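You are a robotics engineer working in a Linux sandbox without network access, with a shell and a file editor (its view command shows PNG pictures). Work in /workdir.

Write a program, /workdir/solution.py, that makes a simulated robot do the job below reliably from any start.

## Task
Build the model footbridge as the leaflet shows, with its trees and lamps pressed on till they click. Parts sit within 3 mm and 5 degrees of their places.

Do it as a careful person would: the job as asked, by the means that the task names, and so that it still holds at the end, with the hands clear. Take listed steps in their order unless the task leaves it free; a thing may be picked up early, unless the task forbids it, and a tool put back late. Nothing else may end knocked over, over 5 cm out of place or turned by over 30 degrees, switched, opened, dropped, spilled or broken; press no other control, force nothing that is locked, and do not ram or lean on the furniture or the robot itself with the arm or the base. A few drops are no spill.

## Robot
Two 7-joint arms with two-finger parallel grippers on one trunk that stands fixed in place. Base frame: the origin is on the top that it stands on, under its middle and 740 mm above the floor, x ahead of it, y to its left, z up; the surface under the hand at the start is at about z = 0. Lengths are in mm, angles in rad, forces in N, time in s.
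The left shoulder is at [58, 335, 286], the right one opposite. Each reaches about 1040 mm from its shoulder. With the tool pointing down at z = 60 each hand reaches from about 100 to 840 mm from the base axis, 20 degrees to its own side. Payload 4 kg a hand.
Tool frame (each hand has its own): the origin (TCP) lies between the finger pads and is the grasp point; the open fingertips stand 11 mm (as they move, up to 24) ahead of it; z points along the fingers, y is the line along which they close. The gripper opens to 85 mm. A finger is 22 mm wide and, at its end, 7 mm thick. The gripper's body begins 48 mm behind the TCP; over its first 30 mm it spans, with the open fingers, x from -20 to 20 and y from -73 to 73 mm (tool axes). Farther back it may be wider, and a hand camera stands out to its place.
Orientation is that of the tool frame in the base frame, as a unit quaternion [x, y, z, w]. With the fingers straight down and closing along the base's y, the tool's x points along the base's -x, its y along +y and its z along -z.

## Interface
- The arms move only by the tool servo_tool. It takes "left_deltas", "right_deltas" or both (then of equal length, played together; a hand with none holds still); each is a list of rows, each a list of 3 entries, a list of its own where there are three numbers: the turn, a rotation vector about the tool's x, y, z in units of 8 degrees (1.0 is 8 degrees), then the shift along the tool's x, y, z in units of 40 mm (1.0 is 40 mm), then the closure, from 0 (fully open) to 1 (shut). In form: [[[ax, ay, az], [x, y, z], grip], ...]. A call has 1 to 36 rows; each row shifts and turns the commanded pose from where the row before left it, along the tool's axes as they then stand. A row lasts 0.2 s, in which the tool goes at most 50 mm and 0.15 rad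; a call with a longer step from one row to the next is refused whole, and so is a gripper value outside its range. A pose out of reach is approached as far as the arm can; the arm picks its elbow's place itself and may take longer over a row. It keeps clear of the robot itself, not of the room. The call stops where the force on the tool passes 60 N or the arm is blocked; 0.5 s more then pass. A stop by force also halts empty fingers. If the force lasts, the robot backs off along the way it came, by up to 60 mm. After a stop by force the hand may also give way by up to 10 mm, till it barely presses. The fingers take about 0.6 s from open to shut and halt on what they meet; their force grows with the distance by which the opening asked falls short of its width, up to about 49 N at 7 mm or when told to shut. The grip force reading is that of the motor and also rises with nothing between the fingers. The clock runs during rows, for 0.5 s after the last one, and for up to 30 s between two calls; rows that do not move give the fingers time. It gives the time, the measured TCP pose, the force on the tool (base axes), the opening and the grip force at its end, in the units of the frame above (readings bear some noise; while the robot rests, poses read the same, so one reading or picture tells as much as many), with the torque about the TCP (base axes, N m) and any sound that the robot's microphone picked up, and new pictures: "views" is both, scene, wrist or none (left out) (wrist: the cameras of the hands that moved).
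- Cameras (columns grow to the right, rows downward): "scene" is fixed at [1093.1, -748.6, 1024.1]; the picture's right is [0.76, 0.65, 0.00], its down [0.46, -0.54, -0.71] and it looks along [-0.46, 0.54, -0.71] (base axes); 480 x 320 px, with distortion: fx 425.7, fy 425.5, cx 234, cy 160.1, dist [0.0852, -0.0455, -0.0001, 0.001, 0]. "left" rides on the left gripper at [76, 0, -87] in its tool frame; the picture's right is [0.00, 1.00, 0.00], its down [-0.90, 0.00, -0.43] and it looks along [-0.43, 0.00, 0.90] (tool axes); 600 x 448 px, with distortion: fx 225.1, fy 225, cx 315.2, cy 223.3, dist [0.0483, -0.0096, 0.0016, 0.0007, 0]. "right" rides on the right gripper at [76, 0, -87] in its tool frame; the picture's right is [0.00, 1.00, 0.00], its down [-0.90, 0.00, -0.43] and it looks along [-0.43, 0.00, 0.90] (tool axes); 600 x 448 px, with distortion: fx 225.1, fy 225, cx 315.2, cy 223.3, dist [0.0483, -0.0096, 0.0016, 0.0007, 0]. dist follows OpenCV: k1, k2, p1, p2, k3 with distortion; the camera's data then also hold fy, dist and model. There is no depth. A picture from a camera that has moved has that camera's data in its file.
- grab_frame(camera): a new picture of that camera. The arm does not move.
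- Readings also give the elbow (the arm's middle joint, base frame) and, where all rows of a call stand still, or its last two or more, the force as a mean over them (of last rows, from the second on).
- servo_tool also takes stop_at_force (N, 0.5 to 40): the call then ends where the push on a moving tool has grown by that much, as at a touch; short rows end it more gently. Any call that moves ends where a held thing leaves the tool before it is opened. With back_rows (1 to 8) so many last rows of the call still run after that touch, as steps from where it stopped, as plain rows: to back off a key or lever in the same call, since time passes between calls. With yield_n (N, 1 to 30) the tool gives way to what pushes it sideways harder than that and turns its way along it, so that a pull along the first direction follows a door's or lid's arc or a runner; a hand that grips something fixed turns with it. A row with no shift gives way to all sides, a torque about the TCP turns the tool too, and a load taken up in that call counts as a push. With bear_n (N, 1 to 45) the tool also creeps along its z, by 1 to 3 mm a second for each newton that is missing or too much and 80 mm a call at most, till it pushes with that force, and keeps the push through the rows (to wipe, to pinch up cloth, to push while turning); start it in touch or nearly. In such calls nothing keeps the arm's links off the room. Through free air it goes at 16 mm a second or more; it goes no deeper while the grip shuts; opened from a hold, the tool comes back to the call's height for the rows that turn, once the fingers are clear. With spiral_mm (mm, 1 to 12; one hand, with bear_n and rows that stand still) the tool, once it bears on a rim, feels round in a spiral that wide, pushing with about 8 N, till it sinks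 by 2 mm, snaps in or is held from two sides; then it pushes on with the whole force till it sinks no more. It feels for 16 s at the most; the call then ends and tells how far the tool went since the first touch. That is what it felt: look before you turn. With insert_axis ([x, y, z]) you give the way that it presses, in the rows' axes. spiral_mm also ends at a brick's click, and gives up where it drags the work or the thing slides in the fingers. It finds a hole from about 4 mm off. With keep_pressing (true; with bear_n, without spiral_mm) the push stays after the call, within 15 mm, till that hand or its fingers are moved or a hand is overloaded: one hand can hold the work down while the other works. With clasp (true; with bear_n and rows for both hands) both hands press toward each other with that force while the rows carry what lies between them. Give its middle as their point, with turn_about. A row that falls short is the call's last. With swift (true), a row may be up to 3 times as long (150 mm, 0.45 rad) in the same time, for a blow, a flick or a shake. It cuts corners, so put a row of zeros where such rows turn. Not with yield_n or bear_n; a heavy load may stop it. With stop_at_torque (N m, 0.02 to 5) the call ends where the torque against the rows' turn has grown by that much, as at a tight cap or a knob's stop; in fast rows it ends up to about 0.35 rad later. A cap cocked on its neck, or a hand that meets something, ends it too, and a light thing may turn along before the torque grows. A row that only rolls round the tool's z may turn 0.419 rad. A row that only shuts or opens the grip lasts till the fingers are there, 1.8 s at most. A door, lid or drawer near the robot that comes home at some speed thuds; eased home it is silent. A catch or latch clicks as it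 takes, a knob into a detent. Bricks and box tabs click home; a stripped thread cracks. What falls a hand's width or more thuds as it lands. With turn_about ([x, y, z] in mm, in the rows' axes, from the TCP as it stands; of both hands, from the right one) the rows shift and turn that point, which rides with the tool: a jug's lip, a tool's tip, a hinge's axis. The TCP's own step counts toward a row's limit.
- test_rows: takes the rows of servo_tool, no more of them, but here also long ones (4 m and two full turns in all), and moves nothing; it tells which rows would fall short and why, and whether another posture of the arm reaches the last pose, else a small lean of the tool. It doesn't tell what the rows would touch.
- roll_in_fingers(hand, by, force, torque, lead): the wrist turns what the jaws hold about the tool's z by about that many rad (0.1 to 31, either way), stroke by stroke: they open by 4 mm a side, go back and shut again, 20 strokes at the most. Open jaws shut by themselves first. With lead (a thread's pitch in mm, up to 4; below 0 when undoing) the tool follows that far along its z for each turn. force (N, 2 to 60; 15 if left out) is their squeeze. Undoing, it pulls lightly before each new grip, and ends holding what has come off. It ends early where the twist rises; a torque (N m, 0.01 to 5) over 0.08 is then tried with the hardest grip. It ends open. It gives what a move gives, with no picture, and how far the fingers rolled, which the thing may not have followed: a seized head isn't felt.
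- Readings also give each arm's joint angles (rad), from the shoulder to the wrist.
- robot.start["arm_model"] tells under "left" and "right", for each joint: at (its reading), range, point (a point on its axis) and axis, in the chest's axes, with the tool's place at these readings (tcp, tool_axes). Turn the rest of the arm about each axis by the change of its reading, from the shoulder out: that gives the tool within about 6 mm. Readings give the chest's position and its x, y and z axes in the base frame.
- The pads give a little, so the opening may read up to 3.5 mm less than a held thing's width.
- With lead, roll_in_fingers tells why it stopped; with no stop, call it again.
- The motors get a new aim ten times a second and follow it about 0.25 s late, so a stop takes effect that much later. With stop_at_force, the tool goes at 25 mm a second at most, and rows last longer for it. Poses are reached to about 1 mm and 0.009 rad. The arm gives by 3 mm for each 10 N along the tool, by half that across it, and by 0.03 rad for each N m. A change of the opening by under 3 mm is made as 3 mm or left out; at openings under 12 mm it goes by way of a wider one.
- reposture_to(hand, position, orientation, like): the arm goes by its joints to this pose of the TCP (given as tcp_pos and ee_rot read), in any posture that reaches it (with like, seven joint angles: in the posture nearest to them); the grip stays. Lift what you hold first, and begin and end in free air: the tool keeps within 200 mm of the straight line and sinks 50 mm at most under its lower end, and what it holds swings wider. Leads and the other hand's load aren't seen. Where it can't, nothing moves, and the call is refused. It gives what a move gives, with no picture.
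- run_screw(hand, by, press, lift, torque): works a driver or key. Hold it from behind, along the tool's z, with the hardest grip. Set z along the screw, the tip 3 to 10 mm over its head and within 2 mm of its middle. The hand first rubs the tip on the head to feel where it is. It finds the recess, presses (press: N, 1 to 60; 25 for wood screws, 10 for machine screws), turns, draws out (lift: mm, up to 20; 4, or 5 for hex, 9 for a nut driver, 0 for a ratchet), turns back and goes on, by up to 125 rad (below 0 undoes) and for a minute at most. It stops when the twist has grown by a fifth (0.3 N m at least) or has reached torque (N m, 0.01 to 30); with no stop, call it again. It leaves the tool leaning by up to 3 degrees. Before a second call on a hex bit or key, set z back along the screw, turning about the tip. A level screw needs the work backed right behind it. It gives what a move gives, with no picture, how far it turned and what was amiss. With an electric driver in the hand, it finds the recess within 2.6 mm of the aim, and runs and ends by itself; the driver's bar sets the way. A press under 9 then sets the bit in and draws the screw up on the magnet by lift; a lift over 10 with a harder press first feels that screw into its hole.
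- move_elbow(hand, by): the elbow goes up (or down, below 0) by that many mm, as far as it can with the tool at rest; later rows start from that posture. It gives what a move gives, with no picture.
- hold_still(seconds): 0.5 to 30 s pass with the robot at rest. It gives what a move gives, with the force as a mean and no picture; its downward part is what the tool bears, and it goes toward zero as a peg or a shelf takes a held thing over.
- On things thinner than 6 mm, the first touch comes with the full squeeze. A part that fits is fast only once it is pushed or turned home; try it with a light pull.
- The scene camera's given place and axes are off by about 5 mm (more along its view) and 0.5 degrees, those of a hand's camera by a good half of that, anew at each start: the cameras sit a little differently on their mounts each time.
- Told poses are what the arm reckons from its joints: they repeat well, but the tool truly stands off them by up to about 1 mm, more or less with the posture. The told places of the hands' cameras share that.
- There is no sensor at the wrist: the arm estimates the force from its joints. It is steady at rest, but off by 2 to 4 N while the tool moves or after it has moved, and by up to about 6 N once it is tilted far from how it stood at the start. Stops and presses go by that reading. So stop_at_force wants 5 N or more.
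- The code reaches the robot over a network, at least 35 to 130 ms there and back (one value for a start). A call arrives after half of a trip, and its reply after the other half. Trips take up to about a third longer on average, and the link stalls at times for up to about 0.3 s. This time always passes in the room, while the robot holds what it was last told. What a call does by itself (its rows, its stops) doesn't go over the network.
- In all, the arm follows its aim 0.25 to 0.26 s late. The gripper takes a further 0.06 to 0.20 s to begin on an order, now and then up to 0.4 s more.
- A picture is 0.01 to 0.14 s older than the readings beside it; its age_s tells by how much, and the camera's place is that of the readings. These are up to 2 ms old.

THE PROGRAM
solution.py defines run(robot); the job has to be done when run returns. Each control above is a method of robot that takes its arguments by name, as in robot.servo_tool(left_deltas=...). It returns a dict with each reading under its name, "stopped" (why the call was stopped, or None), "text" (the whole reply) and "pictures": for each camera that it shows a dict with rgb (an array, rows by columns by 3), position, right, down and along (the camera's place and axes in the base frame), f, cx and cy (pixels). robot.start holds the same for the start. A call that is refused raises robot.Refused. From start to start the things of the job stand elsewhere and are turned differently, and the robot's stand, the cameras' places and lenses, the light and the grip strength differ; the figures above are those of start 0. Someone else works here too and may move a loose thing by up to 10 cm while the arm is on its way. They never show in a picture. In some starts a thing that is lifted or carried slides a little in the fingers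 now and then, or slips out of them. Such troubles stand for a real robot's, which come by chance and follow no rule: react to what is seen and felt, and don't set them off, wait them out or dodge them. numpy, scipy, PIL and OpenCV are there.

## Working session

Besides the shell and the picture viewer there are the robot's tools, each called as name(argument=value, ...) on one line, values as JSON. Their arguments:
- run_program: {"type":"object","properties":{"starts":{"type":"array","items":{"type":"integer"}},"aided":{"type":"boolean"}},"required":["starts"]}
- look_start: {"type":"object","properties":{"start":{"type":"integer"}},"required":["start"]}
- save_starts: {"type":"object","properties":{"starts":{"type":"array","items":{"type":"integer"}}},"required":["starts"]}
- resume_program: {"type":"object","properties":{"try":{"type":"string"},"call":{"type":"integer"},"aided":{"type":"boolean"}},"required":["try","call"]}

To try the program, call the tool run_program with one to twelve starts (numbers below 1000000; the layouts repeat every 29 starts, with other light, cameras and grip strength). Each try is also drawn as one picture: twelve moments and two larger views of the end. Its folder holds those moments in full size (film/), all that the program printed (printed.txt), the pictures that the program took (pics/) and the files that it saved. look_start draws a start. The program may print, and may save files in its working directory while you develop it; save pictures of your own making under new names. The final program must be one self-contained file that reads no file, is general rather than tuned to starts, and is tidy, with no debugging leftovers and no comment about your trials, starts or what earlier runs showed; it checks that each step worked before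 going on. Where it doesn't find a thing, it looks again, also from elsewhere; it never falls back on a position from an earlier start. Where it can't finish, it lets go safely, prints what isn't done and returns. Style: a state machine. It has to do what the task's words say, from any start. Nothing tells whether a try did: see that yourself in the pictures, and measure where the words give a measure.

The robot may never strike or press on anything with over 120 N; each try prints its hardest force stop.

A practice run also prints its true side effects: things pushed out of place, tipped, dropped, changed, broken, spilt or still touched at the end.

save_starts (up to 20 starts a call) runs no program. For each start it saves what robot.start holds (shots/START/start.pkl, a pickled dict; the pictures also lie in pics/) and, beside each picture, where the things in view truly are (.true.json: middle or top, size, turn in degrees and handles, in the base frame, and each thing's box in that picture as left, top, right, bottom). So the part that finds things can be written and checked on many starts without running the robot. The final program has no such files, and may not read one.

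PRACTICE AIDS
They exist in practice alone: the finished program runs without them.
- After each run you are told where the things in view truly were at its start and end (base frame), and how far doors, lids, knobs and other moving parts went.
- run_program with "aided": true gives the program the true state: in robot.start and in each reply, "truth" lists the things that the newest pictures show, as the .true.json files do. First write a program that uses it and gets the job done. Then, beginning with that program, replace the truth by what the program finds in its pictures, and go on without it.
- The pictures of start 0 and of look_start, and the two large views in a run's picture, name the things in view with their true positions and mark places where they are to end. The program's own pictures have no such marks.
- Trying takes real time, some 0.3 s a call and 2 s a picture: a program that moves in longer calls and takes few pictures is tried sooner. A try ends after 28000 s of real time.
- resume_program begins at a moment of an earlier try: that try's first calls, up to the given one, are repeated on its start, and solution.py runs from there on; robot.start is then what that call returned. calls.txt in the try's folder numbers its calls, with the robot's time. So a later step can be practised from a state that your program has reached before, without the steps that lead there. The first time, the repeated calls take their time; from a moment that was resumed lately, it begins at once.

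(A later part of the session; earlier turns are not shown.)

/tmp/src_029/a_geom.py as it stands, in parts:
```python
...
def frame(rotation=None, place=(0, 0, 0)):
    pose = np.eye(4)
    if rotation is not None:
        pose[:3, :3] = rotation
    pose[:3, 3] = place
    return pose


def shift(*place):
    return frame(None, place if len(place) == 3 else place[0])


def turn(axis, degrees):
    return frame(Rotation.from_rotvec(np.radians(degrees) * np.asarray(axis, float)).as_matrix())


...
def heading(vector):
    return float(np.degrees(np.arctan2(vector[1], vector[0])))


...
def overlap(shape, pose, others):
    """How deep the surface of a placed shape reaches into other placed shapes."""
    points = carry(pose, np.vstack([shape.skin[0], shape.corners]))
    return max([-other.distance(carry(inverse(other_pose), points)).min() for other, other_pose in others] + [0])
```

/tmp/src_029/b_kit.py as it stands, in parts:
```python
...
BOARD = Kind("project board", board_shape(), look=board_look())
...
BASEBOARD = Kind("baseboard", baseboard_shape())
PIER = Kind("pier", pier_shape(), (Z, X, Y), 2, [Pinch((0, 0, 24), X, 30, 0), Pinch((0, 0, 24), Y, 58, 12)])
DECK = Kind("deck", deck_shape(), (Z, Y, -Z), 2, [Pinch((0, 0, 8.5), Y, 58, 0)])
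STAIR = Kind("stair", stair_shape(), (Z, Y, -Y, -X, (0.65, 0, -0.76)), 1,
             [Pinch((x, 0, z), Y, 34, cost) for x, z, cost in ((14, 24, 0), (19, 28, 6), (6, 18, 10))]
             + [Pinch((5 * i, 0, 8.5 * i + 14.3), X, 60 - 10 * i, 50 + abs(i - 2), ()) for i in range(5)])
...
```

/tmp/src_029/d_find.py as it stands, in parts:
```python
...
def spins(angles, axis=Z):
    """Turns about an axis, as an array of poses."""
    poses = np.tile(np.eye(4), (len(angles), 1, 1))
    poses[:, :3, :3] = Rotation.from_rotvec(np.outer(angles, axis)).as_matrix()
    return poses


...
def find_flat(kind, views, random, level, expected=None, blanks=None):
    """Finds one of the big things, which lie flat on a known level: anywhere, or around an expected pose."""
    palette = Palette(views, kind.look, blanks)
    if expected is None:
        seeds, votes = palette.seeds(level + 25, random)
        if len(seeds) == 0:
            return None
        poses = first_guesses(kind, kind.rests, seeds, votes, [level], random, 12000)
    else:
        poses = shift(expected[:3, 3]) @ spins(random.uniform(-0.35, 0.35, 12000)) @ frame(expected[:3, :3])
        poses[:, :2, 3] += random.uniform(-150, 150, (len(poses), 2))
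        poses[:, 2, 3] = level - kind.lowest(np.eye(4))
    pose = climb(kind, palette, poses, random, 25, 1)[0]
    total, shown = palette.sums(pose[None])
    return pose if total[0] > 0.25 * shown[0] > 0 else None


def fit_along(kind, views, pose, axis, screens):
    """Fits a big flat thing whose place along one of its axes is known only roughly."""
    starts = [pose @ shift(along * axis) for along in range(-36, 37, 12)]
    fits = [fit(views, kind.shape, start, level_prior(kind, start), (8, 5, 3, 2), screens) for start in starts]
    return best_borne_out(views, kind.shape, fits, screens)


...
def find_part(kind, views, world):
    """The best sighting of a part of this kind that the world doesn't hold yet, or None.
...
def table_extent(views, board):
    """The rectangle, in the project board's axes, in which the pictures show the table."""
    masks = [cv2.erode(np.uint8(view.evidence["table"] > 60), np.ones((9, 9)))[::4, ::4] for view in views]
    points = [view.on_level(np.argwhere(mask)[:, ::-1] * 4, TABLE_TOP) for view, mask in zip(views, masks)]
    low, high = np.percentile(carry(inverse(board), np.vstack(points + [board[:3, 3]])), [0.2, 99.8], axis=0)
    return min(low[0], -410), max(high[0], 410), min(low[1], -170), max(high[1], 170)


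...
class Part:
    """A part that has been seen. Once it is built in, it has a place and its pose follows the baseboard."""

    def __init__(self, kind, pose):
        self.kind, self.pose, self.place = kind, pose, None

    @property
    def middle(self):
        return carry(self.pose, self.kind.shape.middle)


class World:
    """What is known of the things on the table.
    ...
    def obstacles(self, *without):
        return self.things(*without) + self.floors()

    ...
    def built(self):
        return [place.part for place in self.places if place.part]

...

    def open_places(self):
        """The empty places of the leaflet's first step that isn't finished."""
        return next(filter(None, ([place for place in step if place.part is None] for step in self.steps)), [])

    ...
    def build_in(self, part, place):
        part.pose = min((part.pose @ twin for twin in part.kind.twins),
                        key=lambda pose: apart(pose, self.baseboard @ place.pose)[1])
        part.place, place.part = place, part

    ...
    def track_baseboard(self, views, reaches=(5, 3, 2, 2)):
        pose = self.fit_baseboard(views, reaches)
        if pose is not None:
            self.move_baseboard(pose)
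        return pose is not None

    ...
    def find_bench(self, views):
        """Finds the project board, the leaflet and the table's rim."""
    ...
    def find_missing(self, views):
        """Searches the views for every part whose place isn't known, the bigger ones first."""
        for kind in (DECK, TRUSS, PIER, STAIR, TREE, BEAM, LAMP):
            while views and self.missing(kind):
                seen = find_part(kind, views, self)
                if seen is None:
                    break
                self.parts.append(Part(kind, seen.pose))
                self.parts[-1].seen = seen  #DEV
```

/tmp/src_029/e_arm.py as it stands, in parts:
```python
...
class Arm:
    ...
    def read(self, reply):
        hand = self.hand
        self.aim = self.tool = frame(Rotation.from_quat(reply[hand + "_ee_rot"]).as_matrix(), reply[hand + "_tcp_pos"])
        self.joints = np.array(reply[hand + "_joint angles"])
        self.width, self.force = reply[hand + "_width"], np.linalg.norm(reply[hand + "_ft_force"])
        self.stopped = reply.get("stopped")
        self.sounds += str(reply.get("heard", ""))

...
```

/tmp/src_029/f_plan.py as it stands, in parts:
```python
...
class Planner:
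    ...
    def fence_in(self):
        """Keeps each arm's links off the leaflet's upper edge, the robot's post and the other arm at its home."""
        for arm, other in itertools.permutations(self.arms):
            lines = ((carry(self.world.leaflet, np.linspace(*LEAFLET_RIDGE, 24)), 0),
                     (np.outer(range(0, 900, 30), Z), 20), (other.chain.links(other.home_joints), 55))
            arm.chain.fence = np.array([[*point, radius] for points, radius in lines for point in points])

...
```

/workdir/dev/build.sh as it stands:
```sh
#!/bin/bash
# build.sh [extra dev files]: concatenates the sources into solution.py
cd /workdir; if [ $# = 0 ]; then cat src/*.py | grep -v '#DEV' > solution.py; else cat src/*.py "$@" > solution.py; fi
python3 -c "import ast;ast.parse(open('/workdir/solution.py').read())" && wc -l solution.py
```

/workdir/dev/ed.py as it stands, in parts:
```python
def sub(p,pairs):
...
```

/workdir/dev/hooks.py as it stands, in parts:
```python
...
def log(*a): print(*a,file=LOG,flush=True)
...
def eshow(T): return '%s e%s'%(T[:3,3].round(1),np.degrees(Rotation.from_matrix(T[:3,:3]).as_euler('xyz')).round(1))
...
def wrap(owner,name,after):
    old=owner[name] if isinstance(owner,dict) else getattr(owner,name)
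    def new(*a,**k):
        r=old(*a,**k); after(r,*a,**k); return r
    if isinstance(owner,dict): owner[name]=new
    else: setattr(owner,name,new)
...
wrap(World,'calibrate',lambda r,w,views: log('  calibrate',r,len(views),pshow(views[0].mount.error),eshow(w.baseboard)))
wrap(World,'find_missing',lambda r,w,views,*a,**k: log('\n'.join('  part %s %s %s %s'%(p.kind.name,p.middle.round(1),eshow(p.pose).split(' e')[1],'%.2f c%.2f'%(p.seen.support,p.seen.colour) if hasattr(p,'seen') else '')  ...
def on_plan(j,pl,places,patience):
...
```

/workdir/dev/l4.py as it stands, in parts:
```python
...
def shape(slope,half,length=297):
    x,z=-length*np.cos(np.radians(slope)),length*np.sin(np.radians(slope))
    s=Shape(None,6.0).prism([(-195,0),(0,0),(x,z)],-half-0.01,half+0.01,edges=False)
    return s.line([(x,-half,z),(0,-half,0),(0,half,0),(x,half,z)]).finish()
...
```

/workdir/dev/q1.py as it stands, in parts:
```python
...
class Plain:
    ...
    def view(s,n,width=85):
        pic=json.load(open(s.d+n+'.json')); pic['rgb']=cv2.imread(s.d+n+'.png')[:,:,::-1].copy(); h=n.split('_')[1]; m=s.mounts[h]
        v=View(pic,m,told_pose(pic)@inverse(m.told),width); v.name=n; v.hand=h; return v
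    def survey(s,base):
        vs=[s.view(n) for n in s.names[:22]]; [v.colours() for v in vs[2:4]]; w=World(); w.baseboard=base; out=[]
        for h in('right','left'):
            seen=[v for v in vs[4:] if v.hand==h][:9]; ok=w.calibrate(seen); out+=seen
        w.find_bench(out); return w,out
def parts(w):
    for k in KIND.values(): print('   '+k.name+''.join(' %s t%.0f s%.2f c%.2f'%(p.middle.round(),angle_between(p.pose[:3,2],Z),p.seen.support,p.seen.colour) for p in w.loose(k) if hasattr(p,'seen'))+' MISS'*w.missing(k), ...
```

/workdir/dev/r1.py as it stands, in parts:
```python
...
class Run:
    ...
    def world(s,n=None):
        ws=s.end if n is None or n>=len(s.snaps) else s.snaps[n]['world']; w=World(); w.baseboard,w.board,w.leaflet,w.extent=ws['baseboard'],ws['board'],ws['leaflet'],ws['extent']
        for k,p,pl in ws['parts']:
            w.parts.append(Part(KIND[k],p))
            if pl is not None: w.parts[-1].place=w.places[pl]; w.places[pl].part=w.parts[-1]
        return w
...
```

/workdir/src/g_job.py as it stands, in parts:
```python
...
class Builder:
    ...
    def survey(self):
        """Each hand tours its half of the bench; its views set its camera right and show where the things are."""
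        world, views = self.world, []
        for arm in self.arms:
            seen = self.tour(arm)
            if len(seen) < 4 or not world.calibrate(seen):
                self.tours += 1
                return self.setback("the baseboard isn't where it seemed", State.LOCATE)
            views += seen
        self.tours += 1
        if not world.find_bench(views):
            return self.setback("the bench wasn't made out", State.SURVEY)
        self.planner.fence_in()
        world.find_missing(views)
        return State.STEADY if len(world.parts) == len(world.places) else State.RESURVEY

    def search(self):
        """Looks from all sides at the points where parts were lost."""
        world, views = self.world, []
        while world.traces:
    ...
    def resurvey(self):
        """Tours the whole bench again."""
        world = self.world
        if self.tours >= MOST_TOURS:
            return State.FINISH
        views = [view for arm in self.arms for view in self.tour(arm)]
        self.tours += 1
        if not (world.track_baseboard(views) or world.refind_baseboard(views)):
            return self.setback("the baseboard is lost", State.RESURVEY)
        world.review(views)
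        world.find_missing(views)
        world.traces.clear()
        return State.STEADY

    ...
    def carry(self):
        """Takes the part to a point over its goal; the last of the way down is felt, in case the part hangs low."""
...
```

```bash
cd /workdir; python3 - <<'E'
exec(open('/workdir/dev/ed.py').read())
sub('src/d_find.py',[
("for along in range(-36, 37, 12)]","for along in range(-156, 157, 12)]"),
("""    def open_places(self):
""","""    @property
    def has_all_parts(self):
        return len(self.parts) == len(self.places)

    def open_places(self):
"""),
("""                self.parts[-1].seen = seen  #DEV
""","""                self.parts[-1].seen = seen  #DEV

    def find_afresh(self, views):
        \"\"\"Searches the views for all loose parts, in case a wrong one hides a missing one; keeps the fuller list.\"\"\"
        known, self.parts = self.parts, self.built()
        self.find_missing(views)
        self.parts = max(known, self.parts, key=len)
"""),
])
s=open('src/g_job.py').read()
s=s.replace("len(world.parts) == len(world.places)","world.has_all_parts"); open('src/g_job.py','w').write(s)
sub('src/g_job.py',[
('"""Tours the whole bench again."""','"""Tours the whole bench again; if a part is still missing, all but the model is made out anew."""'),
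("""        world.find_missing(views)
        world.traces.clear()
""","""        world.find_missing(views)
        if not world.has_all_parts and world.find_bench(views):
            self.planner.fence_in()
            world.find_afresh(views)
        world.traces.clear()
"""),
])
E
cat > /tmp/t.py <<'E'
exec(open('/workdir/dev/q1.py').read())
P=Plain('029_start227')
w,vs=P.survey(shift(476,-125,28)@turn(Z,96)); true=w.board.copy(); print(eshow(true))
if A2[0]=='a':
    for d in (100,-100,140): print(d,eshow(fit_along(BOARD,vs,true@shift(d,1,0)@turn(Z,0.7),X,[(BASEBOARD.shape,w.baseboard)])))
    # a later tour of the failed try, with the model half built and the board wrong
    i=P.names.index('313_right'); late=[P.view(n) for n in P.names[i:i+17]]
    for k in (0,1,2,3):
        p=Part(w.places[k].kind,w.baseboard@w.places[k].pose); w.parts.append(p); w.build_in(p,w.places[k])
    w.board=true@shift(100,0,0); w.track_baseboard(late); w.find_missing(late); print(w.has_all_parts,len(w.parts))
    print(w.find_bench(late),eshow(w.board),eshow(w.leaflet),np.round(w.extent)); w.find_afresh(late); print(w.has_all_parts); parts(w)
else:
    # the bench, as later tours with strayed stops show it
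    for first in('083_right','252_right','372_right','433_right','496_right'):
        i=P.names.index(first); late=[P.view(n) for n in P.names[i:i+(17 if first[0]=='3' and first[1]=='1' else 18)]]
        print(first,w.find_bench(late),eshow(w.board),eshow(w.leaflet),np.round(w.extent),flush=True)
E
export OMP_NUM_THREADS=1; python3 /tmp/t.py a > /tmp/o1 2>&1 & python3 /tmp/t.py b > /tmp/o2 2>&1; wait; cat /tmp/o1 /tmp/o2
```

```text
[ 525.55 -121.16   12.04] e[ 0.    0.02 89.9 ]
100 [ 525.55 -121.15   12.03] e[ 0.    0.03 89.9 ]
-100 [ 525.55 -121.11   12.03] e[ 0.    0.03 89.9 ]
140 [ 525.55 -121.11   12.03] e[ 0.    0.03 89.9 ]
True 14
True [ 525.88 -119.57   13.34] e[-0.11  0.16 89.99] [314.7  -16.33   0.91] e[-0.16 -0.11 -1.22] [-588.  587. -199.  522.]
True
   pier
   deck
   stair [693. 314.  25.] t0 s0.58 c0.85
   truss [ 505. -430.   55.] t0 s0.58 c0.83 [ 505. -485.   55.] t0 s0.58 c0.78
   cross beam [ 622. -355.   17.] t0 s0.63 c0.92 [ 678. -264.   16.] t0 s0.65 c0.91 [ 673. -181.   17.] t0 s0.67 c0.93
   tree [583. 239.  27.] t90 s0.64 c0.73 [427. 322.  15.] t90 s0.67 c0.64
   lamp [626.  54.  54.] t0 s0.64 c0.44 [626. 109.  54.] t0 s0.73 c0.42
[ 525.55 -121.16   12.04] e[ 0.    0.02 89.9 ]
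083_right True [ 525.57 -120.91   12.04] e[-0.    0.02 89.88] [314.96 -16.49   0.06] e[-0.02 -0.   -1.17] [-590.  589. -200.  470.]
252_right True [ 525.6  -121.02   12.04] e[ 0.    0.02 89.9 ] [315.47 -16.7    0.06] e[-0.02  0.   -1.32] [-590.  586. -199.  499.]
372_right True [ 525.51 -121.01   12.04] e[ 0.    0.01 89.91] [314.48 -16.45   0.05] e[-0.01 -0.   -1.25] [-591.  587. -199.  504.]
433_right True [ 525.51 -121.07   12.04] e[ 0.    0.01 89.89] [315.85 -16.63   0.04] e[-0.01  0.   -1.39] [-588.  592. -199.  508.]
496_right True [ 525.55 -121.12   12.05] e[ 0.    0.01 89.9 ] [313.13 -16.3    0.04] e[-0.01  0.   -1.55] [-590.  592. -199.  520.]
```

```bash
cd /workdir; python3 - <<'E'
exec(open('/workdir/dev/ed.py').read())
sub('src/d_find.py',[
("""        poses = shift(expected[:3, 3]) @ spins(random.uniform(-0.35, 0.35, 12000)) @ frame(expected[:3, :3])
""","""        poses = shift(expected[:3, 3]) @ turn(Z, heading(expected[:3, 0])) @ spins(random.uniform(-0.35, 0.35, 12000))
"""),
])
E
cat > /tmp/t.py <<'E'
exec(open('/workdir/dev/q1.py').read())
P=Plain('029_start227')
w,vs=P.survey(shift(476,-125,28)@turn(Z,96)); true=w.board.copy(); w.find_missing(vs)
w.parts=[p for p in w.parts if p.kind not in(PIER,DECK,STAIR)]
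for k in (0,1,2,3):
    p=Part(w.places[k].kind,w.baseboard@w.places[k].pose); w.parts.append(p); w.build_in(p,w.places[k])
d=float(A2[0]); w.board=true@shift(d,0,0); w.extent=table_extent(vs,w.board)
for first in('252_right','313_right','372_right','433_right','496_right'):
    i=P.names.index(first); late=[P.view(n) for n in P.names[i:i+(17 if first[:2]=='31' else 18)]]
    s=find_part(STAIR,late,w); print(d,first,s and (carry(s.pose,STAIR.shape.middle).round(),round(s.support,2),round(overlap(STAIR.shape,s.pose,w.obstacles()),1)),flush=True)
w.track_baseboard(late); print(w.find_bench(late),eshow(w.baseboard),eshow(w.board),eshow(w.leaflet))
E
export OMP_NUM_THREADS=1; python3 /tmp/t.py 0 > /tmp/o1 2>&1 & python3 /tmp/t.py 100 > /tmp/o2 2>&1; wait; cat /tmp/o1 /tmp/o2
```

```text
0.0 252_right (array([692., 315.,  25.]), np.float64(0.53), np.float64(0.0))
0.0 313_right (array([693., 315.,  25.]), np.float64(0.56), np.float64(0.0))
0.0 372_right (array([692., 315.,  26.]), np.float64(0.57), 0)
0.0 433_right (array([692., 315.,  26.]), np.float64(0.57), 0)
0.0 496_right (array([692., 315.,  25.]), np.float64(0.53), np.float64(0.0))
True [ 476.53 -125.62   28.17] e[ 0.17  0.06 96.25] [ 525.55 -121.09   12.  ] e[ 0.    0.01 89.89] [313.13 -16.28   0.  ] e[-0.   -0.   -1.53]
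100.0 252_right None
100.0 313_right (array([693., 314.,  25.]), np.float64(0.58), np.float64(5.8))
100.0 372_right (array([692., 315.,  26.]), np.float64(0.57), np.float64(5.8))
100.0 433_right (array([692., 315.,  26.]), np.float64(0.57), np.float64(5.8))
100.0 496_right None
True [ 476.53 -125.62   28.17] e[ 0.17  0.06 96.25] [ 525.55 -121.1    12.  ] e[ 0.    0.01 89.89] [313.29 -16.3    0.  ] e[-0.   -0.   -1.53]
```

```bash
cd /workdir; python3 - <<'E'
s=open('dev/hooks.py').read()
s=s.replace("wrap(World,'find_missing'","wrap(World,'find_bench',lambda r,w,views: log('  bench',r,w.board is not None and eshow(w.board),w.leaflet is not None and eshow(w.leaflet),w.extent and np.round(w.extent)))\nwrap(World,'find_missing'",1)
open('dev/hooks.py','w').write(s)
E
awk 'length>120{print FILENAME":"FNR": "length}' src/*.py; dev/build.sh dev/hooks.py; rm -rf /tmp/src_031; cp -r src /tmp/src_031
```

```text
2514 solution.py
```

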